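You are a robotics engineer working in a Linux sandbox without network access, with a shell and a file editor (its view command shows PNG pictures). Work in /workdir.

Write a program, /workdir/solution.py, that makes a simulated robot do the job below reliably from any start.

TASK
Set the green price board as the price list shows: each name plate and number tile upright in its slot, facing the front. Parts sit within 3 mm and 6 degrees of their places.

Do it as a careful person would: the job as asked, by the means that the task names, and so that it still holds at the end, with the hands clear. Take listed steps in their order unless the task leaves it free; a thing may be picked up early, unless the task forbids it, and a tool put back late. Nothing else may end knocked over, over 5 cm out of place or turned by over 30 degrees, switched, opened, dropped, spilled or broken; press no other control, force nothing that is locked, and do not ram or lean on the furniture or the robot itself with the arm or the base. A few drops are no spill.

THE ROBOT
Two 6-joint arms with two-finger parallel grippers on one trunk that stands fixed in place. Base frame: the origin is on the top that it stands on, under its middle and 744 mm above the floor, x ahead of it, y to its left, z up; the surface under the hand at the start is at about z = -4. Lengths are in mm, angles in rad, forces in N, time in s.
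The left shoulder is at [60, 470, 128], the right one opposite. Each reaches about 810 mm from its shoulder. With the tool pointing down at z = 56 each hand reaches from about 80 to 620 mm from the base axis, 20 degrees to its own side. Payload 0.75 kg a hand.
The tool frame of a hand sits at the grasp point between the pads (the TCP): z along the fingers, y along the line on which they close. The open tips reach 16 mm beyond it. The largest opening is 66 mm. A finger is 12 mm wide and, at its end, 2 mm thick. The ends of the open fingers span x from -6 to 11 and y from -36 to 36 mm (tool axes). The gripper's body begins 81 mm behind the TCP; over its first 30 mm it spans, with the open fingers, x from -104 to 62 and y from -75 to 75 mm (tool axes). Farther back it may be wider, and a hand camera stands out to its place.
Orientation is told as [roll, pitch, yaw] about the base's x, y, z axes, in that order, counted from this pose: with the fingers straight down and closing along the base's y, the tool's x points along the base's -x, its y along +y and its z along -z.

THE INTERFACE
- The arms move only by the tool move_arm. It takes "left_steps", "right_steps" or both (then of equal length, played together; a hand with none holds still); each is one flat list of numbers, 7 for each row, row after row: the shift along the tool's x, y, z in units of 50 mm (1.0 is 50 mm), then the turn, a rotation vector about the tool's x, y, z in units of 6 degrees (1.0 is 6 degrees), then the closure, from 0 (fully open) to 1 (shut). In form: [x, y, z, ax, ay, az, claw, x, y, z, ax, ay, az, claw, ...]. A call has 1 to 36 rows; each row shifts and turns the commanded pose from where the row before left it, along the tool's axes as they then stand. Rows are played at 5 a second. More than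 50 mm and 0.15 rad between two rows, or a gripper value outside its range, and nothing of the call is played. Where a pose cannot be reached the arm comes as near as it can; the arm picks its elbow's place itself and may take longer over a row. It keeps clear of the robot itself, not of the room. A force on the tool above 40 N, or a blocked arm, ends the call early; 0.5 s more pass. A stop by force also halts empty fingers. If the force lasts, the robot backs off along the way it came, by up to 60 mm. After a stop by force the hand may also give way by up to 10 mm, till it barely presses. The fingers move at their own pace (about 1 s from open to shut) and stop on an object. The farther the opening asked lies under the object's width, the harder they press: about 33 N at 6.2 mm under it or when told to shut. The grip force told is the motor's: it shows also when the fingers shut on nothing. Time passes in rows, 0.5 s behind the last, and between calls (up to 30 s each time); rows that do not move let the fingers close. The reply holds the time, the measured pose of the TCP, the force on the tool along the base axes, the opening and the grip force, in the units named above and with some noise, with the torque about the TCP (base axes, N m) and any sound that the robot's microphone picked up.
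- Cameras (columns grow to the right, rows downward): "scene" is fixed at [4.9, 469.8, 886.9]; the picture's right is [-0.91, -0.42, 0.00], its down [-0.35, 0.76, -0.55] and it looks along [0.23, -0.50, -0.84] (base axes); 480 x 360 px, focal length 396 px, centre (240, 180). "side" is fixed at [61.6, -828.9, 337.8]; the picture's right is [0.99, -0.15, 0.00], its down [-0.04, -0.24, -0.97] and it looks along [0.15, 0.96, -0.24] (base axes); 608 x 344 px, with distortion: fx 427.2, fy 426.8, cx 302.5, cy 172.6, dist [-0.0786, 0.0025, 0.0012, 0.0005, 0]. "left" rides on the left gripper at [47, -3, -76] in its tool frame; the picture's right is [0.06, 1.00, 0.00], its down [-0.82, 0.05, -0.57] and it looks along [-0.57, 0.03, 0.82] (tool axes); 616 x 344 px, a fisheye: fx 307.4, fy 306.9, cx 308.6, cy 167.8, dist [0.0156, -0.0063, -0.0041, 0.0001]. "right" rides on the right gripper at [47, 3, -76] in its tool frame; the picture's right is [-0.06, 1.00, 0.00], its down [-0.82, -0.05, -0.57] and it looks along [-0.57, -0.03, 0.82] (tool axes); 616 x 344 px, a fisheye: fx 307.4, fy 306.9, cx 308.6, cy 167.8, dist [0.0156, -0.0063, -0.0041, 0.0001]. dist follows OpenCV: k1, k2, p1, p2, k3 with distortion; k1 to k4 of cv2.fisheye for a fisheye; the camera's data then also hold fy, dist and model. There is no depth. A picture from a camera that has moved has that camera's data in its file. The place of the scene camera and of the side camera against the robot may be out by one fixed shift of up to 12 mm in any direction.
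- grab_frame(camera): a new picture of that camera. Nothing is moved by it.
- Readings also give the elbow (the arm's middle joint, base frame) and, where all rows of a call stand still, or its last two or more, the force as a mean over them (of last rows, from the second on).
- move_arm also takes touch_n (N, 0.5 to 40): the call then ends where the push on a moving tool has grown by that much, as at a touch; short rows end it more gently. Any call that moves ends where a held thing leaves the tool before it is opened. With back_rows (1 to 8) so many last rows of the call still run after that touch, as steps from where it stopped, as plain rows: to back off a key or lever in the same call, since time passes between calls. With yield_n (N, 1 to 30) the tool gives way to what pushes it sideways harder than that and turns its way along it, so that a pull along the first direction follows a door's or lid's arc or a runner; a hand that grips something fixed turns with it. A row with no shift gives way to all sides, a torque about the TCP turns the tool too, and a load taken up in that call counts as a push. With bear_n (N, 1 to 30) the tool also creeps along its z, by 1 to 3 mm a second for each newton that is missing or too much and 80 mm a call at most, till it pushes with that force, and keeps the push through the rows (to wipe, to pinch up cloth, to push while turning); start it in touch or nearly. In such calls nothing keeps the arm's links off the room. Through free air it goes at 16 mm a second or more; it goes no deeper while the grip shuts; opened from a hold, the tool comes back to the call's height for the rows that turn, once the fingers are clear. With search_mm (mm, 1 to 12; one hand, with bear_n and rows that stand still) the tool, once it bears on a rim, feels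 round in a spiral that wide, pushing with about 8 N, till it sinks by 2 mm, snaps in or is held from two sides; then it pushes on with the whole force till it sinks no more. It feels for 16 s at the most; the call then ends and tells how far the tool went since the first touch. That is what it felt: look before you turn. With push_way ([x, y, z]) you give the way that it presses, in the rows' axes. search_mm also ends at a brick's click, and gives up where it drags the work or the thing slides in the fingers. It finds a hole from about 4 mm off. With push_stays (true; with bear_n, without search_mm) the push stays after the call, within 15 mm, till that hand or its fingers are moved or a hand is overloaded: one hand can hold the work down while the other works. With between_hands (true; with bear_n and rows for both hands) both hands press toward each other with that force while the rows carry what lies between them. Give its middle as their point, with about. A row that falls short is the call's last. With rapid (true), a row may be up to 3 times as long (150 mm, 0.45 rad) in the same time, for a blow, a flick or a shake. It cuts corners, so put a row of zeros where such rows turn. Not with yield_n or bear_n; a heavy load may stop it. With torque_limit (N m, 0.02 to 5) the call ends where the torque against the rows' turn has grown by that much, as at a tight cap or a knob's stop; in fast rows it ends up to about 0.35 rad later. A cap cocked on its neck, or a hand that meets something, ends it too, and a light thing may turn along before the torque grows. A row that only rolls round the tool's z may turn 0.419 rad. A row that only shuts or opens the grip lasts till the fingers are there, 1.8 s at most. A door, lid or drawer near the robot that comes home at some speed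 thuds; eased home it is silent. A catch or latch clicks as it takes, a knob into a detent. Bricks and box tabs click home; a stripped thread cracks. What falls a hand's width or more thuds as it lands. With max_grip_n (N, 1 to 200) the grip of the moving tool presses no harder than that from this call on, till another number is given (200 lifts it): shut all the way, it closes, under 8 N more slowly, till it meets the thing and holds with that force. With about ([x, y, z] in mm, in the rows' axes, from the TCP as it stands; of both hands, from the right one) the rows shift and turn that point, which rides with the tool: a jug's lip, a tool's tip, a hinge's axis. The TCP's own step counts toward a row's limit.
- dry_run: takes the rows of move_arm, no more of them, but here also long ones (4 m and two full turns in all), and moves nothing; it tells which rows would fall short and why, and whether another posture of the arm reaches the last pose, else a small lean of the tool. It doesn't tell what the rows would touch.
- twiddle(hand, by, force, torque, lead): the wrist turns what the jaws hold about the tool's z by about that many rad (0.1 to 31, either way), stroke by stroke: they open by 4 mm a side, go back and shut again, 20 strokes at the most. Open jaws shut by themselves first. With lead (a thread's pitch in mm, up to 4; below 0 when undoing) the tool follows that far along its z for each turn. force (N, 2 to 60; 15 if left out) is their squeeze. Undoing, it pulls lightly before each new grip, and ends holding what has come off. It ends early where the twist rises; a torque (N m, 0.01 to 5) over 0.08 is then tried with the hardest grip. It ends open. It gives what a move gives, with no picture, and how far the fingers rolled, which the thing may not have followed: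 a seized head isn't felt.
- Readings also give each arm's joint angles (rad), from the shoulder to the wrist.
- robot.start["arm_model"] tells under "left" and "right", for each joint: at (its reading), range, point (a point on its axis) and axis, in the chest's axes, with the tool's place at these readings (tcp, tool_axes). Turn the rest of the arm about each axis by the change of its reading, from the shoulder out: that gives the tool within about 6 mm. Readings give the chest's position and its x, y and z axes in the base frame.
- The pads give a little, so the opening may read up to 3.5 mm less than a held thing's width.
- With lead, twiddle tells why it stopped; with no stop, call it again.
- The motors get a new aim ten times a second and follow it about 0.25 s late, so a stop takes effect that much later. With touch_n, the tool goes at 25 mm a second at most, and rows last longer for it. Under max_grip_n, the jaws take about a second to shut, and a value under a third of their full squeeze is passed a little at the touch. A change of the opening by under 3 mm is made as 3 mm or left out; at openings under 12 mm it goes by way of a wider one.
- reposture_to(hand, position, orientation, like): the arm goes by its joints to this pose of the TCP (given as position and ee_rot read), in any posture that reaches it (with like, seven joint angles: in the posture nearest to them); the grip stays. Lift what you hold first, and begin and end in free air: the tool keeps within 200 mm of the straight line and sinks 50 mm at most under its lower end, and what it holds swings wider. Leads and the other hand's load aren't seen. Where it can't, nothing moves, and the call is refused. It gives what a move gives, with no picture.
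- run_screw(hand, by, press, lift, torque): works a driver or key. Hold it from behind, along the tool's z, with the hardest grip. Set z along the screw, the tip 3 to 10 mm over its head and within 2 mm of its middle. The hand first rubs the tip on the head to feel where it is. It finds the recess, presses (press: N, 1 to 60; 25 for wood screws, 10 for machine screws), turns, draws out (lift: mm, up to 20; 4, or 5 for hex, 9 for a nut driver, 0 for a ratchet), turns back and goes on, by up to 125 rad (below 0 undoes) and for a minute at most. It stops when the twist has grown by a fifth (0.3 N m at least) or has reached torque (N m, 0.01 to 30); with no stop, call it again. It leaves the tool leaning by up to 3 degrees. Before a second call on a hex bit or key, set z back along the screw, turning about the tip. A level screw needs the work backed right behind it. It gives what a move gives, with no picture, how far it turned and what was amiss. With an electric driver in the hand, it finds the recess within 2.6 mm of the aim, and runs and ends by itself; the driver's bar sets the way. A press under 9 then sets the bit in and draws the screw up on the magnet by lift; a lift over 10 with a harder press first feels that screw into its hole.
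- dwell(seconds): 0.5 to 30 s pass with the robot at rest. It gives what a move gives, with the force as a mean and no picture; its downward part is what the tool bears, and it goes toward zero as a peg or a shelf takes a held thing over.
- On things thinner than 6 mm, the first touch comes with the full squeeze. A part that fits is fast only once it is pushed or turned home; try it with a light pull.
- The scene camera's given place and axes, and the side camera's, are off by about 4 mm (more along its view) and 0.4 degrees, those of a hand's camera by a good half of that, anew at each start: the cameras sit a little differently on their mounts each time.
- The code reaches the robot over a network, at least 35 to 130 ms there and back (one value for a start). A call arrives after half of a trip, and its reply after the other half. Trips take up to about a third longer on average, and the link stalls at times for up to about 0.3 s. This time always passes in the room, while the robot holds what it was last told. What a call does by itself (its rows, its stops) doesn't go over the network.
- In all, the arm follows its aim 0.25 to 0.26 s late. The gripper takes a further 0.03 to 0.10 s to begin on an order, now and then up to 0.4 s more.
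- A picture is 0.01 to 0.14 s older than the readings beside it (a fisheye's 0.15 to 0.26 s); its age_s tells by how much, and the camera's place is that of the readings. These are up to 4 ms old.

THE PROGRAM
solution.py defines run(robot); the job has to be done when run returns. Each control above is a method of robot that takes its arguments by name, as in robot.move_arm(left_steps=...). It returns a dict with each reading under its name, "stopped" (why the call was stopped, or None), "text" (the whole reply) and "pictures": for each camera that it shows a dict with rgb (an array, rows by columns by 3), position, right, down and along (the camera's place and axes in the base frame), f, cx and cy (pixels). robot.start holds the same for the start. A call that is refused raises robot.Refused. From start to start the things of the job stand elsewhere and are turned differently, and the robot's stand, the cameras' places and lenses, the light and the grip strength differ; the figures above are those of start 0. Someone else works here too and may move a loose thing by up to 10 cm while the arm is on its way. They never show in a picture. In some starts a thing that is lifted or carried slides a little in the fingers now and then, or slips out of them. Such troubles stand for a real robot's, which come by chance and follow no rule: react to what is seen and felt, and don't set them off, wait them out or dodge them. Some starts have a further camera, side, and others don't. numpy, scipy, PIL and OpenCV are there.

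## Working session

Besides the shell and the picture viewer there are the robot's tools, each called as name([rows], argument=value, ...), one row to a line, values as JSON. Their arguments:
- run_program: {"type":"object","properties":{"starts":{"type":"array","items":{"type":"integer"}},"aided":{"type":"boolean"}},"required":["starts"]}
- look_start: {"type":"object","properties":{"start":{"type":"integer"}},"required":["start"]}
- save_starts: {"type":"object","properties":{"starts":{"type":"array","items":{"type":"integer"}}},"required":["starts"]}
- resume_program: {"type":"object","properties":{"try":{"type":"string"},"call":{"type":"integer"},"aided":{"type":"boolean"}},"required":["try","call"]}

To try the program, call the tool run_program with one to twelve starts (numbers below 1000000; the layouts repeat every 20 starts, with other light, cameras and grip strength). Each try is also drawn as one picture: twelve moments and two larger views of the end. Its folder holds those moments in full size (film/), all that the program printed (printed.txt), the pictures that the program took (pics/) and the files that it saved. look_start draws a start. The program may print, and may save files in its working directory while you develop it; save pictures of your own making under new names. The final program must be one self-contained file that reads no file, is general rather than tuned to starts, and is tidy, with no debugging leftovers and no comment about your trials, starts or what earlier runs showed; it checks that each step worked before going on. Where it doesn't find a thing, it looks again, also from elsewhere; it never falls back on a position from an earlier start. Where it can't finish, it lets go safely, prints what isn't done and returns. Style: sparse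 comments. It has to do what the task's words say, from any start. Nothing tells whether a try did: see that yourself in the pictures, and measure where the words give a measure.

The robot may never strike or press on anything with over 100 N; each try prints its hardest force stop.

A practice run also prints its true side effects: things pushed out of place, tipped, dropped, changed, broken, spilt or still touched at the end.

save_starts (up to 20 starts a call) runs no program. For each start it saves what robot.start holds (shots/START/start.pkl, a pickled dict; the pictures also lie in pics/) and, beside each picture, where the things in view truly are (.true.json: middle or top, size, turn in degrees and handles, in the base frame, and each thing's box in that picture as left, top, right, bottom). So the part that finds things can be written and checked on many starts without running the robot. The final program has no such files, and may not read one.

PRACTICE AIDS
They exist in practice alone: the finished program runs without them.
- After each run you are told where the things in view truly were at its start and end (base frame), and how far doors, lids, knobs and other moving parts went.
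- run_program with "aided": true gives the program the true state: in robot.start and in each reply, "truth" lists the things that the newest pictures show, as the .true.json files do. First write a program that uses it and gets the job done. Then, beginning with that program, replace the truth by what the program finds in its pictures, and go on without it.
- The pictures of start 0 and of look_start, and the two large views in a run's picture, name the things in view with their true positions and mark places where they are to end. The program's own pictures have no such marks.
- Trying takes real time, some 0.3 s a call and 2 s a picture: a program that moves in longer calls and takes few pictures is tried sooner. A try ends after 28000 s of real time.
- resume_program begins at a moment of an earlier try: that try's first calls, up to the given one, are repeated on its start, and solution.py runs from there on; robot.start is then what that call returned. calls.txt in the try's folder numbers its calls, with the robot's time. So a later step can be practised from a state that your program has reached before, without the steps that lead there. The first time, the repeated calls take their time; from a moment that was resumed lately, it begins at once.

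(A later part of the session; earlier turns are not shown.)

```bash
cd /workdir && cat src/3_world.py src/4_arm.py
```

```text
# ---------------------------------------------------------------- what is where

class Part:
    """A name plate or a number tile."""

    def __init__(self, width):
        self.width = width
        self.face = self.spot = None
        self.box = np.array([-width / 2, width / 2, -THICK / 2, THICK / 2, 0, TALL, WHITE])
        self.solid, self.corners = Solid([self.box], 1.0), corners(*self.box[:6].reshape(3, 2))


class Slot:
    def __init__(self, thing, x, y, rim, depth, width, part=None):
        self.thing, self.depth, self.width, self.part = thing, depth, width, part
        self.seat = shift(x, y, rim - depth)

    def vacant(self):
        return not any(other.part and (abs(other.seat - self.seat)[:2, 3] < [(other.width + self.width) / 2, 1]).all()
                       for other in self.thing.slots + self.thing.rests)

    def box(self):
        x, y, z = self.seat[:3, 3]
        half = self.width / 2 + 1
        box = self.part.box if self.part else (-half, half, -4.1, 4.1, self.depth, self.depth + 0.01, HOLE)
        return box + np.array([x, x, y, y, z, z, 0])


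class Thing:
    """Something that stands on the table."""

    def __init__(self, name):
        self.name, self.body, self.slots, self.rests = name, [], [], []
        self.found = self.doubted = False
        self.shape = None, None

    def solid(self):
        slots = self.slots + [rest for rest in self.rests if rest.part]
        boxes = np.array(self.body + [slot.box() for slot in slots], float)
        if not np.array_equal(boxes, self.shape[0]):
            self.shape = boxes, Solid(boxes)
        return self.shape[1]


def make_board():
    board = Thing("price board")
    for y, rim in ((-50, 26), (0, 58), (50, 90)):
        board.body.append((-162, 162, y - 25, y + 25, 0, rim, GREEN))
        board.body += [(x - half, x + half, y - 2.5, y + 2.5, rim, rim + 30, GREEN) for x, half in ((-4, 9), (58, 5.5))]
        board.slots += [Slot(board, x, y, rim, 14, PLATE if x < 0 else TILE) for x in (-86, 30, 86, 128)]
        # An empty name slot can hold a tile that passes from one arm to the other.
        board.rests += [Slot(board, x, y, rim, 14, TILE) for x in (-122, -50)]
    return board


def make_holder(name, length, rows, columns, width):
    holder = Thing(name)
    for row in range(rows):
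        y, rim = 46 * (row - (rows - 1) / 2), 18 + 10 * row
        holder.body.append((-length / 2, length / 2, y - 23, y + 23, 0, rim, GREY))
        holder.slots += [Slot(holder, 46 * (k - (columns - 1) / 2), y, rim, 11, width, Part(width))
                         for k in range(columns)]
    return holder


class World:
    """A Kalman filter over the things' places and the errors of both arms' readings."""

    # Per arm: joint offsets, sag per N m, pose of the base, pose of the camera, passing error of the hand.
    OFFSET, SAG, BASE, MOUNT, DRIFT = (slice(k, k + 6) for k in range(0, 30, 6))
    PLAY = np.array([0.8, 0.8, 0.8, 0.005, 0.005, 0.004])
    ARM_DOUBT = np.r_[[0.02, 0.02, 0.035, 0.04, 0.04, 0.04], [0, 0.003, 0.008, 0.02, 0.02, 0],
                      [1.5] * 3, [0.004] * 3, [0.3] * 3, [0.002] * 3, PLAY]

    def __init__(self):
        self.board, self.sheet = make_board(), Thing("price list")
        self.paper = Solid([(-210, 210, 0, 1, 6, 307, WHITE)], 50)
        self.tiles = make_holder("tile holder", 194, 3, 4, TILE)
        self.plates = make_holder("plate holder", 156, 4, 1, PLATE)
        self.things = [self.board, self.tiles, self.plates]
        self.cells = {"left": np.arange(30), "right": np.arange(30, 60), "table": np.array([60])}
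        self.state = np.r_[np.zeros(60), -4.0]
        self.doubt = np.diag(np.r_[self.ARM_DOUBT, self.ARM_DOUBT, 4.0] ** 2)

    @property
    def level(self):
        return self.state[self.cells["table"][0]]

    def put(self, thing, place):
        """Takes place (x, y, yaw) as a loose guess for the thing."""
        if thing not in self.cells:
            self.cells[thing] = len(self.state) + np.arange(3)
            self.state, self.doubt = np.pad(self.state, (0, 3)), np.pad(self.doubt, (0, 3))
        cells = self.cells[thing]
        self.state[cells] = place
        self.doubt[cells] = self.doubt[:, cells] = 0
        self.loosen(thing, 60, 20)
        thing.found = True

    def loosen(self, thing, mm, degrees):
        cells = self.cells[thing]
        self.doubt[cells, cells] += np.array([mm, mm, degrees * DEG]) ** 2

    def pose(self, thing, state=None):
        state = self.state if state is None else state
        x, y, yaw = state[self.cells[thing]]
        return shift(x, y, state[self.cells["table"][0]]) @ turn("z", yaw)

    def seat(self, slot):
        return self.pose(slot.thing) @ slot.seat

    def tool(self, arm, q, state=None):
        """Where the hand truly is when its joints read q."""
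        errors = (self.state if state is None else state)[self.cells[arm.side]]
        base = shift(*arm.chain.shoulder)
        hand = arm.chain.forward(q + errors[self.OFFSET] + errors[self.SAG] * arm.chain.load(q))
        return base @ twist(errors[self.BASE]) @ inv(base) @ hand @ twist(errors[self.DRIFT])

    def mount(self, arm, state=None):
        return arm.mount @ twist((self.state if state is None else state)[self.cells[arm.side][self.MOUNT]])

    def camera(self, arm, state=None):
        return self.tool(arm, arm.q, state) @ self.mount(arm, state)

    def joints(self, arm, pose):
        """The readings at which the hand truly is at pose, and their distance from the limits."""
        errors = self.state[self.cells[arm.side]]
        base = shift(*arm.chain.shoulder)
        true = arm.chain.inverse(base @ inv(base @ twist(errors[self.BASE])) @ pose @ inv(twist(errors[self.DRIFT])))
        q = true - errors[self.OFFSET]
        q = q - errors[self.SAG] * arm.chain.load(q - errors[self.SAG] * arm.chain.load(q))
        return q, min(arm.chain.leeway(q), true[2] - arm.chain.limits[2, 0])

    def drift(self, arm, travel):
        """The passing error of a hand changes as its joints move."""
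        cells = self.cells[arm.side][self.DRIFT]
        kept = np.exp(-0.04 - travel / 0.4)
        self.state[cells] *= kept
        self.doubt[cells] *= kept
        self.doubt[:, cells] *= kept
        self.doubt[cells, cells] += (1 - kept ** 2) * self.PLAY ** 2

    def expect(self, arm, thing, state=None):
        """The thing's pose in the arm's camera, and its derivative by the state."""
        state = self.state if state is None else state
        view = inv(self.camera(arm, state)) @ self.pose(thing, state)
        jac = np.zeros((6, len(state)))
        for cell in np.r_[self.cells[arm.side], self.cells[thing], self.cells["table"]]:
            near = state.copy()
            near[cell] += 1e-5
            change = inv(self.camera(arm, near)) @ self.pose(thing, near) @ inv(view)
            jac[:, cell] = change[[0, 1, 2, 2, 0, 1], [3, 3, 3, 1, 2, 0]] * 1e5
        return view, jac

    def absorb(self, arm, thing, fit):
        state = self.state
        for _ in range(3):
            view, jac = self.expect(arm, thing, state)
            gain = self.doubt @ jac.T @ fit.info @ np.linalg.inv(np.eye(6) + jac @ self.doubt @ jac.T @ fit.info)
            state = self.state + gain @ (untwist(fit.view @ inv(view)) + jac @ (state - self.state))
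        doubt = self.doubt - gain @ jac @ self.doubt
        self.state, self.doubt = state, (doubt + doubt.T) / 2

    def headroom(self, points, margin):
        """How far the points could sink before one comes upon a thing, widened by the margin."""
        if self.sheet.found:
            x, y = apply(inv(self.pose(self.sheet)), points).T[:2]
            tops = np.clip(1.73 * (y + 105 + margin), 0, 266) * (abs(x) < 215 + margin) * (y < 100 + margin)
        else:
            tops = 266.0 * (points[:, 0] > 440)
        for thing in self.things:
            if not thing.found:
                tops = np.maximum(tops, 130)
                continue
            low, high = thing.solid().low, thing.solid().high
            spots = apply(inv(self.pose(thing)), points)[:, None, :2]
            over = ((spots > low[:, :2] - margin) & (spots < high[:, :2] + margin)).all(2)
            tops = np.maximum(tops, (over * high[:, 2]).max(1))
        return (points[:, 2] - self.level - tops).min()

    def around(self, pose, but=None):
        """The other solids, with their poses as seen from pose."""
        others = [(t.solid(), inv(pose) @ self.pose(t)) for t in self.things if t.found and t is not but]
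        if self.sheet.found:
            others.append((self.paper, inv(pose) @ self.pose(self.sheet) @ SHEET))
        return others

    def track(self, arm, shot, thing):
        """Fits the thing where it should be. Where it should show well and doesn't, it counts as lost."""
        self.loosen(thing, 0.15, 0.05)
        view, jac = self.expect(arm, thing)
        doubt = 2 * jac @ self.doubt @ jac.T
        others = self.around(self.pose(thing), thing)
        fit = Fit(shot, thing.solid(), view, doubt, others)
        if fit.quality < 0.78:
            wider = Fit(shot, thing.solid(), view, doubt + spread(view, (4, 4, 0), np.array([0, 0, 2])), others)
            if wider.quality > max(fit.quality + 0.12, 0.75):
                fit = wider
                self.loosen(thing, 4, 2)
        if fit.quality < 0.62 or fit.support < 25:
            thing.found = fit.quality > 0.45 or fit.edges.weight.sum() < 120
            return None
        self.absorb(arm, thing, fit)
        return fit

    def free(self, arm, shot, but):
        """The pixels that show neither the fingers nor another known thing."""
        free = (shot.room > 2).astype(np.float32)
        for thing in self.things:
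            if thing.found and thing is not but:
                for box in np.dstack([thing.solid().low, thing.solid().high]).reshape(-1, 6):
                    cv2.fillPoly(free, [shot.hull(inv(self.camera(arm)) @ self.pose(thing), box)], 0)
        return free

    def discover(self, arm, shot, thing):
        """Seeks the thing anywhere in the shot."""
        camera, fits = self.camera(arm), []
        cells = self.cells[arm.side][self.OFFSET]
        unsure = np.sqrt(self.doubt[cells[4], cells[4]]) / DEG
        for x, y, yaw in rough_places(shot, self.free(arm, shot, thing), camera, thing.solid(), self.level):
            stand = shift(x, y, self.level) @ turn("z", yaw)
            doubt = spread(inv(camera) @ stand, (14, 14, 3 + 4 * unsure), np.array([0.5 + unsure, 0.5 + unsure, 7]))
            fit = Fit(shot, thing.solid(), inv(camera) @ stand, doubt, self.around(stand, thing))
            if fit.quality > 0.72 and fit.support > 120:
                fits.append(fit)
        if not fits:
            return None
        fit = max(fits, key=lambda f: f.support * f.quality ** 3)
        stand = camera @ fit.view
        self.put(thing, (stand[0, 3], stand[1, 3], np.arctan2(stand[1, 0], stand[0, 0])))
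        self.absorb(arm, thing, fit)
        return fit

    def discover_sheet(self, arm, shot):
        place = find_sheet(shot, self.free(arm, shot, None), self.camera(arm), self.level)
        if place is not None:
            self.put(self.sheet, place)
        return place is not None


# ---------------------------------------------------------------- the arms

WIDE, NARROW = 66.0, 22.0
DOWN = frame(np.diag([-1.0, 1.0, -1.0]))
FRICTION = np.array([0.002, 0.01, 0.006, 0.0025, 0.0035, 0.003])
BODY = np.vstack([corners(np.linspace(-104, 62, 12), np.linspace(-75, 75, 11), [-81]),
                  corners([35, 65], [-20, 0, 20], [-66]), (0, 0, -200)])


def hand_points(opening):
    fingers = np.linspace(FINGER[:-1], FINGER[1:], 4).reshape(-1, 3) + [0, opening / 2, 0]
    return np.vstack([fingers, fingers * [1, -1, 1], BODY])


class Arm:
    """One arm with its camera. Its moves make up for the play of the joints."""

    def __init__(self, robot, side, world):
        self.robot, self.side, self.world = robot, side, world
        self.outward = 1 if side == "left" else -1
        self.chain = Chain(robot.start["arm_model"][side], np.array(robot.start["chest position"]))
        self.note(robot.start)
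        self.aim, self.gap, self.pictured = self.reading, WIDE, self.q
        self.mount = inv(self.reading) @ Shot(robot.start["pictures"][side]).told_pose
        self.part = self.hold = self.upright = self.blank = None
        self.bias = np.array([0, 0.011, 0, 0, 0, 0])

    def note(self, reply):
        turned = Rotation.from_euler("xyz", reply[f"{self.side}_ee_rot"]).as_matrix()
        self.reading = frame(turned, reply[f"{self.side}_position"]) @ DOWN
        self.q = self.chain.inverse(self.reading)
        self.opening, self.reply = reply[f"{self.side}_opening"], reply

    def align(self):
        """Makes the commanded pose, from which all rows count, a known one."""
        told = {key: list(self.reply[f"{self.side}_{key}"]) for key in ("position", "ee_rot", "joint angles")}
        self.aim = self.reading
        with contextlib.suppress(self.robot.Refused):
            self.note(self.robot.reposture_to(hand=self.side, position=told["position"],
                                              orientation=told["ee_rot"], like=told["joint angles"]))

    def pose(self):
        return self.world.tool(self, self.q)

    def rows(self, poses):
        rows, last = [], self.aim
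        for pose in poses:
            step = untwist(inv(last) @ pose)
            n = 1 + int(max(np.linalg.norm(step[:3]) / 48, np.linalg.norm(step[3:]) / 0.145))
            for k in range(n):
                part = untwist(inv(twist(step * k / n)) @ twist(step * (k + 1) / n))
                rows.append([*(part[:3] / 50), *(part[3:] / DEG / 6), 1 - self.gap / WIDE])
            last = pose
        return np.array(rows)

    def play(self, poses):
        rows = self.rows(poses)
        self.aim = poses[-1]
        for k in range(0, len(rows), 36):
            reply = self.robot.move_arm(**{f"{self.side}_steps": rows[k:k + 36].ravel().tolist()})
            self.note(reply)
            fault = reply["stopped"] or next((key for key in reply if "out of reach" in key), None)
            if fault:
                self.aim = self.reading
            if self.part and (self.opening < 2 or "left the" in str(fault)):
                self.part.spot, self.part = self.pose()[:3, 3], None
                raise Trouble("it slipped from the fingers")
            if fault:
                raise Trouble(f"{self.side} arm: {fault}")

    def reaches(self, poses):
        stops = [self.q] + [self.world.joints(self, pose)[0] for pose in poses]
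        path = [self.aim] + [self.chain.forward(q) for a, b in zip(stops, stops[1:])
                             for q in np.linspace(a, b, 2 + int(abs(b - a).max()))[1:]]
        steps = np.array([untwist(inv(a) @ b) for a, b in zip(path, path[1:])])
        rows = np.c_[steps[:, :3] / 50, steps[:, 3:] / DEG / 6, np.zeros(len(steps))]
        return not any("fall short" in key for key in self.robot.dry_run(**{f"{self.side}_steps": rows.ravel().tolist()}))

    def set_gap(self, gap):
        self.gap = gap
        self.play([self.aim] * 2)

    def seize(self, part, goal, grip, span=THICK, upright=True):
        """Shuts the fingers on a part, with the hand about at the goal."""
        gap = self.gap
        self.set_gap(0.0)
        if not -4 < self.opening - span < 2:
            self.set_gap(gap)
            raise Trouble("the fingers missed it")
        off = untwist(inv(self.pose()) @ goal)
        self.part, self.hold, self.upright = part, twist(off * [1, 0, 1, 0, 1, 0]) @ inv(grip), upright

    def steer(self, targets, free=True):
        """Brings the joints' readings through the targets; in free air it learns by how much they trail."""
        order, at, moved, orders = self.chain.inverse(self.aim), self.q, np.zeros(6, bool), []
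        for target in targets:
            way, moves = np.sign(target - at), abs(target - at) > 0.0009
            load = self.chain.load(target) * [0, 0.001, 0, 0, 0, 0]
            order = np.where(moves, target + self.bias - 3 * load + way * (FRICTION + 1.3 * abs(load)), order)
            order = np.clip(order, self.chain.limits[:, 0] + 0.005, self.chain.limits[:, 1] - 0.005)
            orders.append(self.chain.forward(order))
            at, moved = np.where(moves, target, at), moved | moves
        self.play(orders + orders[-1:])
        if free:
            self.bias += 0.5 * moved * np.clip(at - self.q, -0.015, 0.015)

    def glide(self, poses, stride=32.0, free=True):
        """Moves through true poses, easing in and out."""
        poses, path = [self.pose(), *poses], [self.q]
        for a, b in zip(poses, poses[1:]):
            step = untwist(inv(a) @ b)
            n = 1 + int(np.linalg.norm(step[:3]) / 10)
            path += [self.world.joints(self, a @ twist(step * (k + 1) / n))[0] for k in range(n)]
        path = np.array(path)
        places = np.array([self.chain.forward(q)[:3, 3] for q in path])
        steps = np.maximum(np.linalg.norm(np.diff(places, axis=0), axis=1), 250 * abs(np.diff(path, axis=0)).max(1))
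        gone = np.r_[0, np.cumsum(steps + 1e-6)]
        marks = gone[-1] * np.sin(np.linspace(0, np.pi / 2, 3 + int(1.57 * gone[-1] / stride))[1:]) ** 2
        self.steer(np.column_stack([np.interp(marks, gone, joint) for joint in path.T]), free)

    def miss(self, goal, point=(0, 0, 0)):
        return apply(goal, point) - apply(self.pose(), point)

    def settle(self, goal, point=(0, 0, 0), within=0.9):
        for _ in range(4):
            if np.linalg.norm(self.miss(goal, point) * [1, 1, 0.3]) < within:
                break
            if np.linalg.norm(self.miss(goal, point)) > 8:
                raise Trouble("something is in the way")
            self.steer([self.world.joints(self, goal)[0]])

    def outline(self):
        points = hand_points(max(self.gap, self.opening))
        if self.part:
            half = self.part.width / 2
            points = np.vstack([points, apply(self.hold, corners(np.linspace(-half, half, 8), [0], [-half / 4, TALL]))])
        return points

    def route(self, goal):
        """True poses from here to the goal: up, across above everything, and down."""
        start, end, points = self.pose(), self.world.joints(self, goal)[0], self.outline()
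        hub = self.chain.shoulder[:2]
        nearest = min(np.linalg.norm(start[:2, 3] - hub), np.linalg.norm(goal[:2, 3] - hub), 250)
        count = 2 + int(max(np.linalg.norm(goal[:3, 3] - start[:3, 3]) / 15, abs(end - self.q).max() / 0.08))
        across, heights = [], []
        for share in np.linspace(0, 1, count):
            pose = self.world.tool(self, self.q + share * (end - self.q))
            pose[:3, 3] = start[:3, 3] + share * (goal[:3, 3] - start[:3, 3])
            pose[:2, 3] = hub + unit(pose[:2, 3] - hub) * max(np.linalg.norm(pose[:2, 3] - hub), nearest)
            across.append(pose)
            room = self.world.headroom(apply(pose, points), 14)
            if min(share, 1 - share) * np.linalg.norm((goal - start)[:2, 3]) > 40:
                room = min(room, apply(pose, points)[:, 2].min() - self.world.level - 130)
            heights.append(pose[2, 3] + max(0.0, 20 - room))
        heights = ndimage.maximum_filter1d(heights, 3, mode="nearest")
        heights = np.minimum(np.maximum.accumulate(heights), np.maximum.accumulate(heights[::-1])[::-1])
        return [shift(z=height - pose[2, 3]) @ pose for pose, height in zip(across, heights)] + [goal]

    def travel(self, goal):
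        self.glide(self.route(goal) if np.linalg.norm(untwist(inv(self.pose()) @ goal) * np.repeat([1, 100], 3)) > 50 else [goal])

    def rise(self, by, stride=12.0):
        self.glide([shift(z=by) @ self.pose()], stride, free=False)

    def peer(self, pose):
        """A picture from the pose, with the fingers out of the way unless they hold something."""
        self.gap = 0.0 if self.part else WIDE
        self.travel(pose)
        return self.shoot()

    def station(self, x, y, z, yaw=0.0, lean=0.0):
        """A pose on the arm's own side, with the fingers down."""
        return shift(x, self.outward * y, z) @ turn("z", self.outward * yaw * DEG) @ turn("y", -lean * DEG) @ DOWN

    def park(self):
        rest = self.station(300, 520, 290, 10, -15)
        if np.linalg.norm(self.miss(rest)) > 40:
            self.travel(rest)

    def snap(self):
        return Shot(self.robot.grab_frame(camera=self.side)["pictures"][self.side])

    def calibrate(self):
        """Finds how the camera sits on the hand, from its view of the fingers."""
        shots = []
        for gap in (12.0, WIDE):
            self.set_gap(gap)
            shots.append((self.snap(), self.opening))
        self.mount, quality = fit_mount(self.mount, shots)
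        self.blank = shots[-1][0]
        self.blank.hide_fingers(self.mount, self.opening)
        return quality

    def shoot(self):
        shot = self.snap()
        shot.hide_fingers(self.mount, self.opening)
        self.world.drift(self, abs(self.q - self.pictured).sum())
        self.pictured = self.q
        if self.part:
            shot.hide([shot.hull(inv(self.world.mount(self)) @ self.hold, self.part.box + [-2, 2, -1, 1, 0, 0, 0])])
        return shot
```

```bash
cd /workdir && cat src/5_reading.py src/6_stray.py
```

```text
# ---------------------------------------------------------------- reading

class Face:
    """A printed area (x0, x1, z0, z1) at a pose on a thing, with the clearest picture of it so far."""

    def __init__(self, thing, pose, box, margin, needed):
        self.thing, self.pose, self.box, self.margin, self.needed = thing, pose, box, margin, needed
        self.probes = apply(pose, corners(np.linspace(*box[:2], 6), [-1], np.linspace(*box[2:], 3)))
        x0, x1, z0, z1 = box + margin * np.array([-1, 1, -1, 1])
        x, z = np.meshgrid(np.arange(x0, x1, 0.5), np.arange(z1, z0, -0.5))
        self.grid = np.dstack([x, 0 * x, z])
        self.ink, self.letters, self.clarity = None, None, 0.0

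    def inked(self, shot, view):
        grey = np.log(shot.sample(shot.rgb, shot.project(apply(view, self.grid)))[..., 1] + 4)
        return cv2.GaussianBlur(1 - np.exp(grey - ndimage.grey_closing(cv2.GaussianBlur(grey, (0, 0), 2), 41)), (0, 0), 1)

    def capture(self, shot, view):
        """Keeps the print, and its lettering cut out and brought to a standard size."""
        ink = self.inked(shot, view @ self.pose)
        core = (slice(2 * self.margin, -2 * self.margin),) * 2
        strokes, count = ndimage.label(ink > max(0.5 * np.percentile(ink[core], 97), 0.15))
        whole = np.bincount(strokes.ravel())
        kept = (np.bincount(strokes[core].ravel(), minlength=count + 1) > 0.6 * whole) & (whole > 60)
        rows, columns = np.nonzero(kept[strokes] & (strokes > 0))
        if len(rows):
            crop = ink[rows.min():rows.max() + 1, columns.min():columns.max() + 1]
            size = (120, 24) if ink.shape[1] > 120 else (24, 32)
            self.letters = cv2.GaussianBlur(cv2.resize(crop, size, interpolation=cv2.INTER_AREA), (0, 0), 1.2)
            self.ink = ink * ndimage.binary_dilation(kept[strokes] & (strokes > 0), iterations=3)
        return len(rows) > 0

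    def evidence(self, shot, view):
        """From -1 if the shot shows a blank where the face would be, to 1 if it shows the print."""
        if unit(inv(view @ shift(z=TALL / 2))[:3, 3])[1] > -0.25:
            return 0.0
        shown = shot.shows(apply(view, self.grid))
        seen, kept, whole = (cv2.GaussianBlur(ink, (0, 0), 4)
                             for ink in (shown * self.inked(shot, view), shown * self.ink, self.ink))
        return (kept * (2 * np.minimum(seen, 1.2 * kept) - kept)).sum() / (whole ** 2).sum()

    def likeness(self, other):
        if self.letters is None or other.letters is None or self.letters.shape != other.letters.shape:
            return 0.0
        return np.corrcoef(self.letters.ravel(), other.letters.ravel())[0, 1]


def slot_face(slot):
    box = (-13, 13, 17, 48) if slot.width == TILE else (-30, 61, 17, 48)
    return Face(slot.thing, slot.seat @ shift(y=-THICK / 2), box, 4, 0.6)


def list_faces(sheet):
    """The list's names and digits, in the order of the board's slots."""
    boxes = [(-133, 22, -22, 9)] + [(x - 14, x + 14, -20, 20) for x in FIGURES[1:]]
    return [Face(sheet, SHEET @ shift(z=line), box, 10, 0.45) for line in LINES for box in boxes]


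class Reader:
    """Works out how well faces of one thing show from a place, and where they would show best."""

    def __init__(self, world, faces):
        self.world, self.faces, self.thing = world, faces, faces[0].thing
        self.probes = np.array([face.probes for face in faces])

    def done(self):
        return all(face.clarity >= 1 for face in self.faces)

    def clarity(self, eye):
        """Each face's resolution from the eye (in the thing's frame) against what it needs; 0 if hidden."""
        sight = self.probes - eye
        hidden = np.zeros(len(self.faces), bool)
        for solid, pose in self.world.around(self.world.pose(self.thing)):
            hidden |= (solid.cast(shift(*-eye) @ pose, sight.reshape(-1, 3))[0] < 1).reshape(len(hidden), -1).any(1)
        scale = 307 * (sight.mean(1) @ self.faces[0].pose[:3, 1]) / (sight.mean(1) ** 2).sum(1)
        return np.maximum(scale, 0) * ~hidden / [face.needed for face in self.faces]

    def framed(self, shot, view, border):
        return shot.sample(shot.room, shot.project(apply(view, self.probes))).min(1) > border

    def offer(self, shot, view):
        for face, clarity in zip(self.faces, self.clarity(inv(view)[:3, 3]) * self.framed(shot, view, 4)):
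            if clarity > face.clarity and face.capture(shot, view):
                face.clarity = clarity

    def vantages(self, arms):
        """Pairs of arm and hand pose, the most telling first."""
        wanted = np.array([face.clarity < 1 for face in self.faces])
        stand, middle, found = self.world.pose(self.thing), self.probes[wanted].mean((0, 1)), []
        hands = [turn("z", yaw * DEG) @ turn("y", -lean * DEG) @ DOWN
                 for yaw in range(-180, 180, 20) for lean in (-24, -12, 0, 12, 24)]
        for side, up, far in itertools.product((0, -20, 20, -40, 40), (25, 38, 50, 60), (170, 230, 310, 400)):
            eye = middle + apply(turn("z", side * DEG) @ turn("x", -up * DEG), (0, -far, 0))
            clarity = self.clarity(eye)
            worth = wanted * (clarity > 1.08) * (2 + np.minimum(clarity, 1.7))
            for hand in hands if worth.any() else ():
                camera = frame((hand @ arms[0].mount)[:3, :3], apply(stand, eye))
                gain = worth @ self.framed(arms[0].blank, inv(camera) @ stand, 13)
                for arm in arms if gain else ():
                    pose = camera @ inv(arm.mount)
                    found.append((gain * (1 - 0.01 * abs(arm.chain.inverse(pose) - arm.q).sum()), arm, pose))
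        return [entry[1:] for entry in sorted(found, key=lambda entry: -entry[0])]


# ---------------------------------------------------------------- fallen parts

class Relief:
    """The height of the known things over the table, by the millimetre."""

    def __init__(self, world):
        self.map = np.full((1300, 1000), world.level, np.float32)
        for thing in world.things:
            solid = thing.solid()
            for k in np.argsort(solid.high[:, 2]):
                top = solid.high[k, 2] - (solid.material[k] == HOLE) * thing.slots[0].depth
                self.paint(world.pose(thing), *np.c_[solid.low[k], solid.high[k]][:2], top)
        for y in range(-100, 54, 2):
            self.paint(world.pose(world.sheet), (-213, 213), (y, 105), 1.73 * (y + 102))
        for y in (-470, 470):
            self.paint(shift(y=y), (-200, 135), (-100, 100), 8)
        for x, y, radius in ((60, -470, 65), (0, 0, 50), (60, 470, 65)):
            cv2.circle(self.map, (x, y + 650), radius, 160, -1)
        self.core = cv2.erode(self.map, np.ones((3, 3)))
        self.wider = [cv2.dilate(self.map, cv2.getStructuringElement(cv2.MORPH_ELLIPSE, (k, k))) for k in (1, 5, 9)]

    def paint(self, pose, x, y, top):
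        outline = apply(shift(y=650) @ pose, corners(x, y, [top]))
        cv2.fillConvexPoly(self.map, np.rint(outline[[0, 1, 3, 2], :2]).astype(np.int32), outline[0, 2])

    @staticmethod
    def above(heights, points):
        x, y = np.clip(np.rint(points[..., :2] + [0, 650]), 0, [999, 1299]).astype(int).T
        return points[..., 2] - heights[y, x].T

    def room(self, poses, opening):
        """From 0 if the hand would touch something at these poses, to 3 if it has some millimetres to spare."""
        points = np.vstack([apply(pose, hand_shell(opening)) for pose in poses])
        return sum(self.above(heights, points).min() > -1 for heights in self.wider)


class Trace:
    """For each pixel of a shot, the odds that it shows a dim, half lit or bright white that isn't accounted for."""

    # Warmth, redness and brightness of each shade, in units of their scatter.
    USUAL = np.array([(14.2, -0.1, 0), (14.2, -0.1, 0), (8, -7.5, -5.2), (1.2, -6.3, -1.3), (1, -7.5, -6.7),
                      (1, -7.5, -6.7), (9.5, 0.1, -4), (3.5, 0.3, -1.9), (8, 0.2, -2.1), (5.2, 0.1, 1.3)])

    def __init__(self, world, arm, shot):
        self.shot, self.camera = shot, world.camera(arm)
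        warm, yellow, light = tints(shot)
        colour = np.dstack([(warm + yellow) / 0.04, (warm - 0.7 * yellow) / 0.06, light / 0.25])
        uv = np.dstack(np.indices(light.shape)[::-1])[::2, ::2] + 0.5
        far, shade = np.array([first_hits(world.around(self.camera), shot.rays(row)) for row in uv]).transpose(1, 0, 2)
        shot.far, shade = (np.kron(v, np.ones((2, 2))).astype(np.float32) for v in (np.minimum(far, 2000), shade))
        usual = self.USUAL[shade.astype(int)]
        strange = colour - np.clip(colour, cv2.erode(usual, np.ones((5, 5))), cv2.dilate(usual, np.ones((5, 5))))
        strange = np.linalg.norm(strange, axis=2) * (colour[..., 1] > -2.5) * (light > -1.5)
        unlike = np.linalg.norm(colour[:, :, None] - np.linspace(*self.USUAL[-2:], 3), axis=3)
        on_table = ground(shot, self.camera, uv.reshape(-1, 2), world.level)[1].reshape(far.shape)
        usable = np.kron(on_table, np.ones((2, 2), np.uint8)) * (shot.room > 2)
        easel = inv(self.camera) @ world.pose(world.sheet)
        sides = [shot.hull(easel @ turn("z", way) @ SHEET, (-220, 220, -6, 6, -5, 315)) for way in (0, np.pi)]
        cv2.fillConvexPoly(usable, cv2.convexHull(np.vstack(sides)), 0)
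        self.odds = ((np.clip(strange, 1.3, 4)[..., None] - np.clip(unlike, 1.3, 4)) * usable[..., None]).astype(np.float32)

    def at(self, points):
        seen = apply(inv(self.camera), points).astype(np.float32)
        uv = self.shot.project(seen)
        shown = np.linalg.norm(seen, axis=-1) < self.shot.sample(self.shot.far, uv) + 2
        return self.shot.sample(self.odds, uv) * shown[..., None]

    def cover(self, middles, turns, size, pitch, rigour):
        """The odds summed over the area that a box shows, for each of its poses."""
        eye, total = np.einsum("ni,nij->nj", self.camera[:3, 3] - middles, turns), 0
        for axis in range(3):
            counts = np.where(np.arange(3) == axis, 1, np.ceil(size / pitch + 0.5))
            grid = corners(*((np.arange(n) + 0.5) / n - 0.5 for n in counts)) * size
            normal = turns[:, :, axis] * np.sign(eye[:, axis:axis + 1])
            odds = self.at(grid @ turns.transpose(0, 2, 1) + (middles + normal * size[axis] / 2)[:, None])
            odds = np.maximum(odds, rigour * odds).mean(1)
            mix = np.maximum(0, 1 - abs(2 * np.clip(1.2 * normal[:, 2:], 0, 1) - np.arange(3)))
            facing = np.maximum(0, abs(eye[:, axis]) - size[axis] / 2) / np.linalg.norm(eye, axis=1)
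            total += (odds * mix).sum(1) * facing * size.prod() / size[axis]
        return total


def locate(world, traces, part, spot, scatter):
    """The pose of a part that lies somewhere, but for half turns about its axes, and how clearly it shows."""
    size, relief = np.array([part.width, THICK, TALL]), Relief(world)
    body = corners(np.linspace(-0.5, 0.5, 9), [-0.5, 0.5], np.linspace(-0.5, 0.5, 9)) * size

    def likely(points):
        return 1 / np.hypot(1, np.linalg.norm(points[..., :2] - spot[:2], axis=-1) / scatter)

    def score(middles, turns, stride):
        room = relief.above(relief.core, body @ turns.transpose(0, 2, 1) + middles[:, None])
        cover = sum(trace.cover(middles, turns, size, 2.5 + 1.5 * stride, min(1, 1 / stride)) for trace in traces)
        return (cover * likely(middles) / (part.width * TALL) + np.clip(room + 1 + stride, -10, 0).mean(1) / (1 + stride)
                - 0.02 * np.maximum(room.min(1) - 1, 0))

    points = RANDOM.random((600, 600, 3)) ** [1, 1, 1.6] * [800, 1100, 150] + [0, -550, world.level + 3]
    odds = sum(trace.at(points).max(2) for trace in traces) * likely(points) * (abs(relief.above(relief.core, points) - 30) < 30)
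    middles = points.reshape(-1, 3)[np.argsort(-odds.ravel())[(300 * RANDOM.random(15000) ** 2).astype(int)]]
    # Parts tend to come to rest square to the things.
    angles = RANDOM.integers(4, size=middles.shape) * np.pi / 2 + RANDOM.standard_cauchy(middles.shape) * [0.02, 0.1, 0.15]
    angles[:, 2] += RANDOM.choice([world.state[world.cells[thing][2]] for thing in world.things], len(angles))
    turns = Rotation.from_euler("yxz", angles).as_matrix()
    middles += (turns @ (RANDOM.uniform(-0.5, 0.5, middles.shape) * size)[..., None])[..., 0]
    scores = score(middles, turns, 6)
    for count, stride in zip(np.geomspace(120, 2, 40).astype(int), np.geomspace(6, 0.3, 40)):
        best = np.repeat(np.argsort(-scores)[:count], 40)
        steps = RANDOM.normal(0, stride, (len(best), 6)) * (RANDOM.random((len(best), 6)) < 0.5)
        steps[::40] = 0
        middles = middles[best] + (turns[best] @ steps[:, :3, None])[..., 0]
        turns = turns[best] @ Rotation.from_rotvec(steps[:, 3:] / [25, part.width / 2, part.width / 2]).as_matrix()
        scores = score(middles, turns, stride)
        best = scores.reshape(count, 40).argmax(1) + 40 * np.arange(count)
        middles, turns, scores = middles[best], turns[best], scores[best]
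    return frame(turns[scores.argmax()], middles[scores.argmax()]) @ shift(z=-TALL / 2), scores.max()
```

```bash
cd /workdir && cat src/7_rescue.py src/dev.py src/x1.py src/x5.py build.py
```

```text
MIDDLE = shift(z=TALL / 2)
# The gripper's body more closely: its rail, the bracket on one side and the camera on the other.
CROSS = np.vstack([corners(range(-36, 35, 7), range(-84, 85, 7), [-88]), corners(range(-104, -36, 7), range(-21, 22, 7), [-81]),
                   corners(range(36, 65, 7), [-12, -4, 4, 12], [-70])])
HUB = corners([-35, 0, 35], [-35, 0, 35], [-110, -200])
HALF_TURNS = [np.eye(4)] + [MIDDLE @ turn(axis, np.pi) @ inv(MIDDLE) for axis in "xyz"]


@functools.lru_cache
def hand_shell(opening):
    """Points all over the fingers and the gripper's body."""
    points = []
    for z in np.linspace(-78, 15, 32):
        low, high, back = (np.interp(z, [-50, -35, 15], v) for v in ([-34, -20, -3], [28, 20, 10], [30, 25, 2]))
        points.append(corners(np.linspace(low, high, 7), opening / 2 + np.linspace(0, back, 3), [z]))
    fingers = np.vstack(points)
    return np.vstack([fingers, fingers * [1, -1, 1]] + [CROSS - [0, 0, z] for z in (0, 20, 40)])


def any_grips(part):
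    """Grips from all sides on a part's faces or edges, each with the width that it spans."""
    size = np.array([part.width, THICK, TALL])
    for axis, closing in enumerate((turn("z", np.pi / 2), np.eye(4), turn("x", np.pi / 2))):
        reach = np.maximum(size / 2 - 11, 0) * (np.arange(3) != axis)
        spots = corners(*(np.linspace(-r, r, 1 + 2 * int(np.ceil(r / 14))) for r in reach))
        for spot, angle, way in itertools.product(spots if size[axis] < WIDE else (), range(0, 360, 15), (0, np.pi)):
            grip = MIDDLE @ shift(*spot) @ closing @ turn("y", angle * DEG) @ turn("z", way) @ shift(*-PAD)
            if apply(inv(grip), part.corners)[:, 2].min() > -45:
                yield from ((grip @ shift(x), size[axis]) for x in ((0,) if axis == 1 else (0, 3, -3)))


def upright_grips(part):
    return [grip_pose(part, way, lean) for lean in sorted(range(-36, 37, 6), key=abs) for way in (1, -1)]


class Rescue:
    """Gets a part that is out of place back into a grip by which it can be put into a slot."""

    def __init__(self, job, part, slot):
        self.job, self.world, self.part, self.slot = job, job.world, part, slot
        self.clues = np.zeros(4)

    def peer(self, arm, pose):
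        self.job.use(arm)
        shot = arm.peer(pose)
        for thing in self.world.things:
            self.world.track(arm, shot, thing)
            thing.found = True
        return shot

    def circuit(self, spot):
        """An arm's views of the spot from all round."""
        rounds = []
        for arm in sorted(self.job.arms, key=lambda arm: -arm.outward * spot[1]):
            poses = []
            for yaw in range(0, 360, 15):
                hand = shift(*spot) @ turn("z", yaw * DEG) @ turn("y", 12 * DEG) @ DOWN @ shift(*-arm.mount[:3, 3])
                line = (hand @ shift(far, 0, -far) for far in range(155, 300, 15))
                pose = next((p for p in line if self.world.headroom(apply(p, hand_points(WIDE)), 25) > 70), None)
                if pose is not None and self.job.ease(arm, [pose]) > 0.1:
                    poses.append((self.world.joints(arm, pose)[0][5], arm, pose))
            rounds.append(sorted(poses, key=lambda entry: entry[0]))
        poses = max(rounds, key=len)
        return [poses[int(k)][1:] for k in np.linspace(0.1, 0.9, 4) * len(poses) if poses]

    def search(self):
        """The part's pose, from pictures about the place where it was last, or else of the whole table."""
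        spot, traces = self.part.spot.copy(), []
        spot[2] = self.world.level + 20 - 0.6 * self.world.headroom(spot[None] * [1, 1, 0], 20)
        table = [(arm, arm.station(*place)) for arm in self.job.arms for place in LOOKOUTS[0] + LOOKOUTS[2]]
        views, scatter = self.circuit(spot), 130
        for _ in range(4):
            traces += [Trace(self.world, arm, self.peer(arm, pose)) for arm, pose in views or table]
            pose, clarity = locate(self.world, traces, self.part, spot, scatter)
            middle = (pose @ MIDDLE)[:3, 3]
            if clarity > 0.6 and np.linalg.norm(middle - spot) < 45:
                self.clues = 0.1 * np.array([(pose @ half)[2, 2] for half in HALF_TURNS])
                return pose @ self.way_round([(trace.shot, inv(trace.camera) @ pose) for trace in traces])
            if clarity > 0.4:
                spot, views = middle, self.circuit(middle)
            elif scatter < 1000:
                views, scatter = table, 1000
            else:
                break
        self.part.spot = None
        raise Trouble("a fallen part is not to be found")

    def way_round(self, views):
        """The half turn that makes the part's print fit the (shot, view) pairs best."""
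        for shot, view in views:
            self.clues += [self.part.face.evidence(shot, view @ half @ shift(y=-THICK / 2)) for half in HALF_TURNS]
        best = self.clues.argmax()
        self.clues = self.clues[np.arange(4) ^ best]
        return HALF_TURNS[best]

    def use_of(self, arm, grip):
        """2 if the arm can put the part into its slot by this grip, 1 if only into another one."""
        slots = (slot for slot in [self.slot] + self.job.vacancies(self.part)
                 if self.job.ease(arm, self.job.docking(slot, self.part, inv(grip))) > 0.05)
        return {self.slot: 2, None: 0}.get(next(slots, None), 1)

    def picks(self, stand, relief):
        """Arms and grips that can lift the part, the best first."""
        known = self.clues[0] > self.clues[1:].max() + 0.3
        options = [(grip, THICK, True) for grip in upright_grips(self.part) if known]
        found = []
        for grip, span, upright in options + [(*option, False) for option in any_grips(self.part)]:
            pose = stand @ grip
            room = pose[2, 2] < -0.7 and relief.room([pose @ shift(z=-z) for z in (4, 20, 45)], span + 7)
            for arm in self.job.arms if room else ():
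                poses = [pose @ shift(z=-70), pose, shift(z=60) @ pose]
                ease = self.job.ease(arm, poses, HUB)
                use = self.use_of(arm, grip) if upright and ease > 0 else 0
                if ease > 0 and (use or not upright):
                    off_centre = np.linalg.norm(apply(inv(MIDDLE) @ grip, PAD)) * (span > THICK)
                    merit = room + 3 * min(ease, 0.3) - 4 * pose[2, 2] - 0.02 * off_centre + 1.5 * use
                    found.append((merit + (grip[2, 2] > -0.2), arm, grip, span, upright, poses))
        return [entry[1:] for entry in sorted(found, key=lambda entry: -entry[0])]

    def pick_up(self):
        """The arm that has picked the part up, if it had to be and could be."""
        stand, world = self.search(), self.world
        for slot in self.job.vacancies(self.part):
            off = untwist(inv(world.seat(slot) @ MIDDLE) @ stand @ MIDDLE)
            if np.linalg.norm(off[:3]) < 2.2 and np.linalg.norm(off[3:]) < 4 * DEG:
                slot.part = self.part
                return None
        relief = Relief(world)
        for arm, grip, span, upright, poses in self.picks(stand, relief)[:20]:
            if self.job.reaches(arm, poses):
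                near = min(world.things, key=lambda thing: np.linalg.norm((world.pose(thing) - stand)[:2, 3]))
                before = world.pose(near)
                self.peer(arm, poses[0])
                goal = world.pose(near) @ inv(before) @ poses[1]
                arm.gap = span + 5 + 2 * relief.room([poses[1] @ shift(z=-4)], span + 7)
                outside = goal @ shift(z=max(apply(inv(grip), self.part.corners)[:, 2].min() - 21, -35))
                arm.glide([outside], 15)
                arm.settle(outside, PAD)
                arm.glide([goal], 6, free=False)
                arm.seize(self.part, goal, grip, span, upright)
                arm.rise(60, 8)
                return arm
        return self.nudge(stand, relief)

    def nudge(self, stand, relief):
        """Pushes the part lengthwise with the shut fingers, to where it may be gripped."""
        size, found = np.array([self.part.width, THICK, TALL]), []
        body = apply(stand @ MIDDLE, corners(np.linspace(-0.47, 0.47, 9), [0], np.linspace(-0.47, 0.47, 7)) * size)
        for heading, yaw, aside in RANDOM.uniform(-1, 1, (1200, 3)) * [np.pi, np.pi, 14]:
            push = turn("z", heading)[:3, 0]
            line = apply(turn("z", heading), corners(np.arange(-80, 0), [aside], [0])) @ stand[:3, :3] * [1, 0, 1]
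            rim = apply(stand @ MIDDLE, line[(abs(line) < size / 2).all(1)][0])
            free = np.argmin([relief.above(relief.core, body + far * push).min() > -1 for far in range(0, 50, 5)] + [0])
            if free < 3 or abs(push @ stand[:3, 1]) > 0.4:
                continue
            hand = twist([0, 0, 0, *RANDOM.normal(0, 0.15, 2), 0]) @ turn("z", yaw) @ DOWN @ shift(*-PAD)
            path = [shift(*(rim + far * push)) @ hand for far in np.linspace(-14, 5 * free - 12, 9)]
            room = relief.room([shift(z=4) @ pose for pose in path], 0)
            for arm in self.job.arms if room else ():
                ease = self.job.ease(arm, path[::8], HUB)
                if ease > 0:
                    cramped = -self.world.headroom(body + 5 * free * push, 25)
                    found.append((room + 0.6 * free + 3 * min(ease, 0.3) - abs(aside) / 15 - cramped / 25, arm, path))
        for _, arm, path in sorted(found, key=lambda entry: -entry[0])[:20]:
            if self.job.reaches(arm, path[::8]):
                self.peer(arm, shift(z=80) @ path[0])
                arm.set_gap(0.0)
                arm.glide(path[:1], 10, free=False)
                arm.glide(path, 5, free=False)
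                self.part.spot = (stand @ MIDDLE + path[-1] - path[2])[:3, 3]
                return arm.rise(70)
        raise Trouble("a fallen part cannot be gripped")

    def takeovers(self, giver, taker):
        """The taker's grips that keep clear of the giver: from the top if they are of use, else from below."""
        tree = cKDTree(apply(inv(giver.hold), hand_shell(giver.opening + 10)))
        grips = [shift(z=z) @ grip for z in (0, 4) for grip in upright_grips(self.part)]
        below = [shift(z=abs(lean) / 30 - 8) @ HALF_TURNS[2] @ grip_pose(self.part, way, lean)
                 for lean in (0, 30, -30, 60, -60, 90, -90) for way in (1, -1)]
        options = [(self.use_of(taker, grip), grip, True) for grip in grips] + [(0.5, grip, False) for grip in below]
        for use, grip, upright in sorted(options, key=lambda option: -option[0]):
            if use and tree.query(apply(grip, hand_shell(NARROW)))[0].min() > 6:
                yield grip, upright

    def meeting(self, giver, taker, grip):
        """Where the giver should hold the part for this grip, and from where the taker looks at it first."""
        hand, found = inv(giver.hold), []
        level = frame(Rotation.align_vectors([(0, -giver.outward, 0)], [(hand - grip)[:3, 2]])[0].as_matrix())
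        sides = [side for side in (1, -1) if side * grip[:3, 1] @ hand[:3, 2] > -0.1]
        for x, spin, side in itertools.product((220, 320), range(0, 360, 15), sides):
            stand = shift(x, 0, 310) @ turn("y", spin * DEG) @ level @ inv(MIDDLE)
            beside = stand @ frame(grip[:3, :3], MIDDLE[:3, 3]) @ shift(45, 115 * side, -20)
            ease = min(self.job.ease(giver, [stand @ hand, stand @ hand @ shift(z=-70)]),
                       self.job.ease(taker, [beside, stand @ grip, stand @ grip @ shift(z=-70)]))
            if ease > 0.05:
                found.append((min(ease, 0.5) - 0.2 * (stand @ (hand + grip))[2, 2], stand, beside))
        return max(found, key=lambda entry: entry[0])[1:] if found else None

    def sight(self, giver, taker, beside):
        """The pose of the part in the giver's fingers as the taker sees it, and the half turn that it is out by."""
        taker.gap = WIDE
        taker.travel(shift(y=110 * taker.outward) @ beside)
        taker.glide([beside])
        shot, camera = taker.shoot(), self.world.camera(taker)
        view = inv(camera) @ giver.pose() @ giver.hold
        fingers = apply(inv(giver.hold), hand_shell(giver.opening))
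        before = (fingers[:, 1] * np.sign(inv(view)[1, 3]) > 2) & (np.linalg.norm(fingers - MIDDLE[:3, 3], axis=1) < 75)
        if giver.opening < 2 * THICK:
            shot.hide([cv2.convexHull(shot.project(apply(view, fingers[before])).astype(np.int32))[:, 0]])
        shot.any_background = True
        fit = Fit(shot, self.part.solid, view, spread(view @ MIDDLE, 5, 3))
        if fit.quality > 0.6:
            view = fit.view
        return camera @ view, self.way_round([(shot, view)])

    def hand_over(self, giver):
        """Passes the part to the other arm, unless that sees it the wrong way round; returns who holds it."""
        taker = next(arm for arm in self.job.arms if arm is not giver)
        plans = ((self.meeting(giver, taker, grip), grip, upright) for grip, upright in self.takeovers(giver, taker))
        meeting, grip, upright = next((plan for plan in plans if plan[0]), (None, None, None))
        if not meeting:
            raise Trouble("the arms cannot pass it on")
        self.job.use(giver)
        giver.travel(meeting[0] @ inv(giver.hold))
        stand, half = self.sight(giver, taker, meeting[1])
        if half is not HALF_TURNS[0]:
            giver.hold = giver.hold @ half
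            return giver
        goal = stand @ grip
        taker.gap = NARROW
        taker.glide([meeting[1] @ shift(z=-70), goal @ shift(z=-70)])
        try:
            taker.glide([goal], 12)
            taker.settle(goal, PAD)
            taker.seize(self.part, goal, grip, THICK, upright)
            giver.part = None
            giver.set_gap(min(giver.opening + 14, WIDE))
        finally:
            free = giver if taker.part else taker
            free.glide([free.pose() @ shift(z=-70)], 15, free=False)
        return taker

    def run(self):
        arm = next((arm for arm in self.job.arms if arm.part is self.part), None) or self.pick_up()
        for _ in range(4):
            if arm and not arm.upright:
                arm = self.hand_over(arm)




# ================================================================ DEV HARNESS
import pickle, time, traceback
np.set_printoptions(suppress=True, precision=1, linewidth=170)
LOG, NOTES, JOB = [], [], []


def dbg(*a):
    NOTES.append(f"[{len(LOG) - 1}] " + " ".join(str(x) for x in a))


class Spy:
    def __init__(self, robot):
        self.r, self.start, self.Refused = robot, robot.start, robot.Refused
        LOG.append(("start", {}, robot.start, None))

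    def __getattr__(self, name):
        def call(**k):
            reply = getattr(self.r, name)(**k)
            slim = dict(reply)
            slim["pictures"] = {c: {a: b for a, b in p.items() if a != "rgb"} for c, p in reply.get("pictures", {}).items()}
            state = None
            if JOB:
                w = JOB[0].world
                state = dict(x=w.state.copy(), P=w.doubt.copy() if name == "grab_frame" else None,
                             cells={getattr(t, "name", t): c for t, c in w.cells.items()},
                             filled={t.name: [s.part.width if s.part else 0 for s in t.slots + t.rests] for t in w.things},
                             arms={a.side: dict(aim=a.aim, q=a.q, mount=a.mount, hold=a.hold, bias=a.bias.copy(), opening=a.opening,
                                                part=a.part.width if a.part else 0) for a in JOB[0].arms})
            LOG.append((name, k, slim, state))
            odd = [f"{a}: {b}" for a, b in reply.items() if not (a.startswith(("left_", "right_", "chest")) or "joints allow" in a
                   or a in ("text", "time_s", "truth", "pictures", "taken") or b is None)]
            if odd:
                dbg(name, str(odd)[:400])
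            return reply
        return call


def traced(cls, name, show):
    plain = getattr(cls, name)

    def wrapped(self, *a, **k):
        out = plain(self, *a, **k)
        text = show(self, out, *a, **k)
        if text:
            dbg(name, text)
        return out
    setattr(cls, name, wrapped)


def show_fit(w, f, arm, shot, t, *a, **k):
    if not f and t.found:
        return None
    return f"{arm.side} {t.name} " + (f"q{f.quality:.2f} s{f.support:.0f} {w.state[w.cells[t]] * [1, 1, 1 / DEG]} z{w.level:.1f}" if f else "-")


traced(World, "track", show_fit)
traced(World, "discover", show_fit)
traced(World, "discover_sheet", lambda w, ok, *a: ok and f"{w.state[w.cells[w.sheet]] * [1, 1, 1 / DEG]}")
traced(Arm, "calibrate", lambda a, q: f"{a.side} {q} {a.mount[:3, 3]}")
traced(Arm, "settle", lambda a, _, goal, point=(0, 0, 0), *r, **k: f"{a.miss(goal, point)}")
traced(Arm, "glide", lambda a, _, poses, *r, **k: f"{a.side} to {poses[-1][:3, 3]} miss {a.miss(poses[-1])} F{np.array(LOG[-1][2][a.side + '_contact_force'])} o{a.opening}")


traced(Job, "plan", lambda j, o, s, t: f"PLAN {j.slots.index(s)}>{j.slots.index(t)} via {j.slots.index(o[0])} {o[1].arm.side} {o[1].merit:.2f}")
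traced(Job, "choose", lambda j, o: str([[s.part for s in j.slots].index(p) for p in j.wanted.values()]))
def show_attempt(j, ok, step, *a):
    if not ok:
        text = f"TROUBLE {step.__name__} {[j.slots.index(s) for s in a if s in j.slots]} {j.trouble}"
        if "lost" not in text:
            print(len(LOG), text[8:120])
        return text


traced(Job, "attempt", show_attempt)
_edge_on, _locate = edge_on, locate


def true_near(c, w):
    tr = [t for t in LOG[-1][2].get("truth") or [] if t["name"].endswith(" tile" if w < 50 else "name plate")]
    t = min(tr, key=lambda t: np.linalg.norm(t["centre"] - c), default=None)
    return t and f"true {t['name'][:12]} {t['centre'] - c} tilt {t['tilt']} yaw {t['yaw']}"


def show_pose(p, w):
    return f"{(p @ MIDDLE)[:3, 3]} tilt {np.arccos(p[2, 2]) / DEG:.0f} yaw {np.arctan2(p[1, 0], p[0, 0]) / DEG:.0f} up{p[2, :3]} {true_near((p @ MIDDLE)[:3, 3], w)}"


def locate(*a):
    out = _locate(*a)
    dbg("R locate", f"{out[1]:.1f}", show_pose(out[0], a[2].width))
    return out


traced(Rescue, "way_round", lambda r, o, v: f"R {r.clues} {o is HALF_TURNS[0]}")
traced(Rescue, "picks", lambda r, o, *a: f"R {len(o)} " + (f"{o[0][0].side} span {o[0][2]} upright {o[0][3]} pad {apply(o[0][1], PAD)} z {o[0][1][:3, 2]} room {a[1].room([o[0][4][1] @ shift(z=-4)], o[0][2] + 7)}" if o else ""))
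traced(Rescue, "nudge", lambda r, o, *a: "R")
traced(Rescue, "sight", lambda r, o, g, t, b: f"R off {untwist(inv(g.pose() @ g.hold @ MIDDLE) @ o[0] @ MIDDLE) / [1, 1, 1, DEG, DEG, DEG]} " + show_pose(o[0], r.part.width))
traced(Arm, "seize", lambda a, o, *r: f"R {a.side} o{a.opening} {a.upright} pad {apply(inv(a.hold), PAD)} F{np.array(LOG[-1][2][a.side + '_contact_force'])}")


def edge_on(*a):
    out = _edge_on(*a)
    dbg("edge_on", len(a) == 4, (apply(out[0], [0, 0, 26]) - [0, 0, 26])[::2], round(float(untwist(out[0])[4] / DEG), 1), "MOVED" if out[1] else "", out[2])
    return out


def run(robot):
    t0 = time.process_time()
    try:
        JOB.append(Job(Spy(robot)))
        dev_main(JOB[0])
    except Exception:
        print(traceback.format_exc()[-420:])
    finally:
        pickle.dump(LOG, open("log.pkl", "wb"))
        open("notes.txt", "w").write("\n".join(NOTES) + "\n")
        print("calls", len(LOG), "cpu", round(time.process_time() - t0))


def dev_main(job):
    try:
        job.work()
    finally:
        job.finish()


def drop(job, source, target, share):
    stop, plan = job.plan(source, target)
    arm = plan.arm
    job.take(arm, source, plan.grip)
    route = arm.route(job.world.seat(stop) @ shift(z=70) @ inv(arm.hold))
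    if share < 0.15:
        arm.rise(10 + 300 * share)
    else:
        arm.glide(route[:1 + int((share - 0.15) / 0.8 * len(route))])
    arm.part.spot, arm.part, arm.gap = arm.pose()[:3, 3], None, 20.0
    arm.glide([shift(*RNG.normal(0, 15, 2), 10) @ arm.pose() @ turn("x", RNG.normal(0, 0.1))])
    dbg("R DROP", share)


def dev_main(job):
    global RNG
    RNG = np.random.default_rng(int(abs(job.arms[0].reading[:3, 3].sum()) * 1000))
    job.prepare()
    job.choose()
    order = sorted(job.wanted, key=job.turn_of)
    for k in sorted(RNG.choice(9, 3, replace=False)) + sorted(9 + RNG.choice(3, 2, replace=False)):
        slot = order[k]
        source = next(s for s in job.slots if s.part is job.wanted[slot])
        job.attempt(job.survey)
        job.attempt(drop, job, source, slot, RNG.uniform(0, 1))
        job.fill(slot)
        dbg("R END", slot not in job.undone(), show_pose(job.world.seat(slot), slot.width))
        if slot in job.undone():
            print("FAILED", len(LOG))
            break
import glob,sys
core=''.join(open(f).read() for f in sorted(glob.glob('/workdir/src/[0-9]*.py'))).rstrip()+'\n'
open('/workdir/core.py','w').write(core)
if len(sys.argv)>1:
    extra='' if sys.argv[1]=='final' else open('/workdir/src/dev.py').read()+''.join(open(f).read() for f in sys.argv[2:])
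    open('/workdir/solution.py','w').write(core+extra)
```

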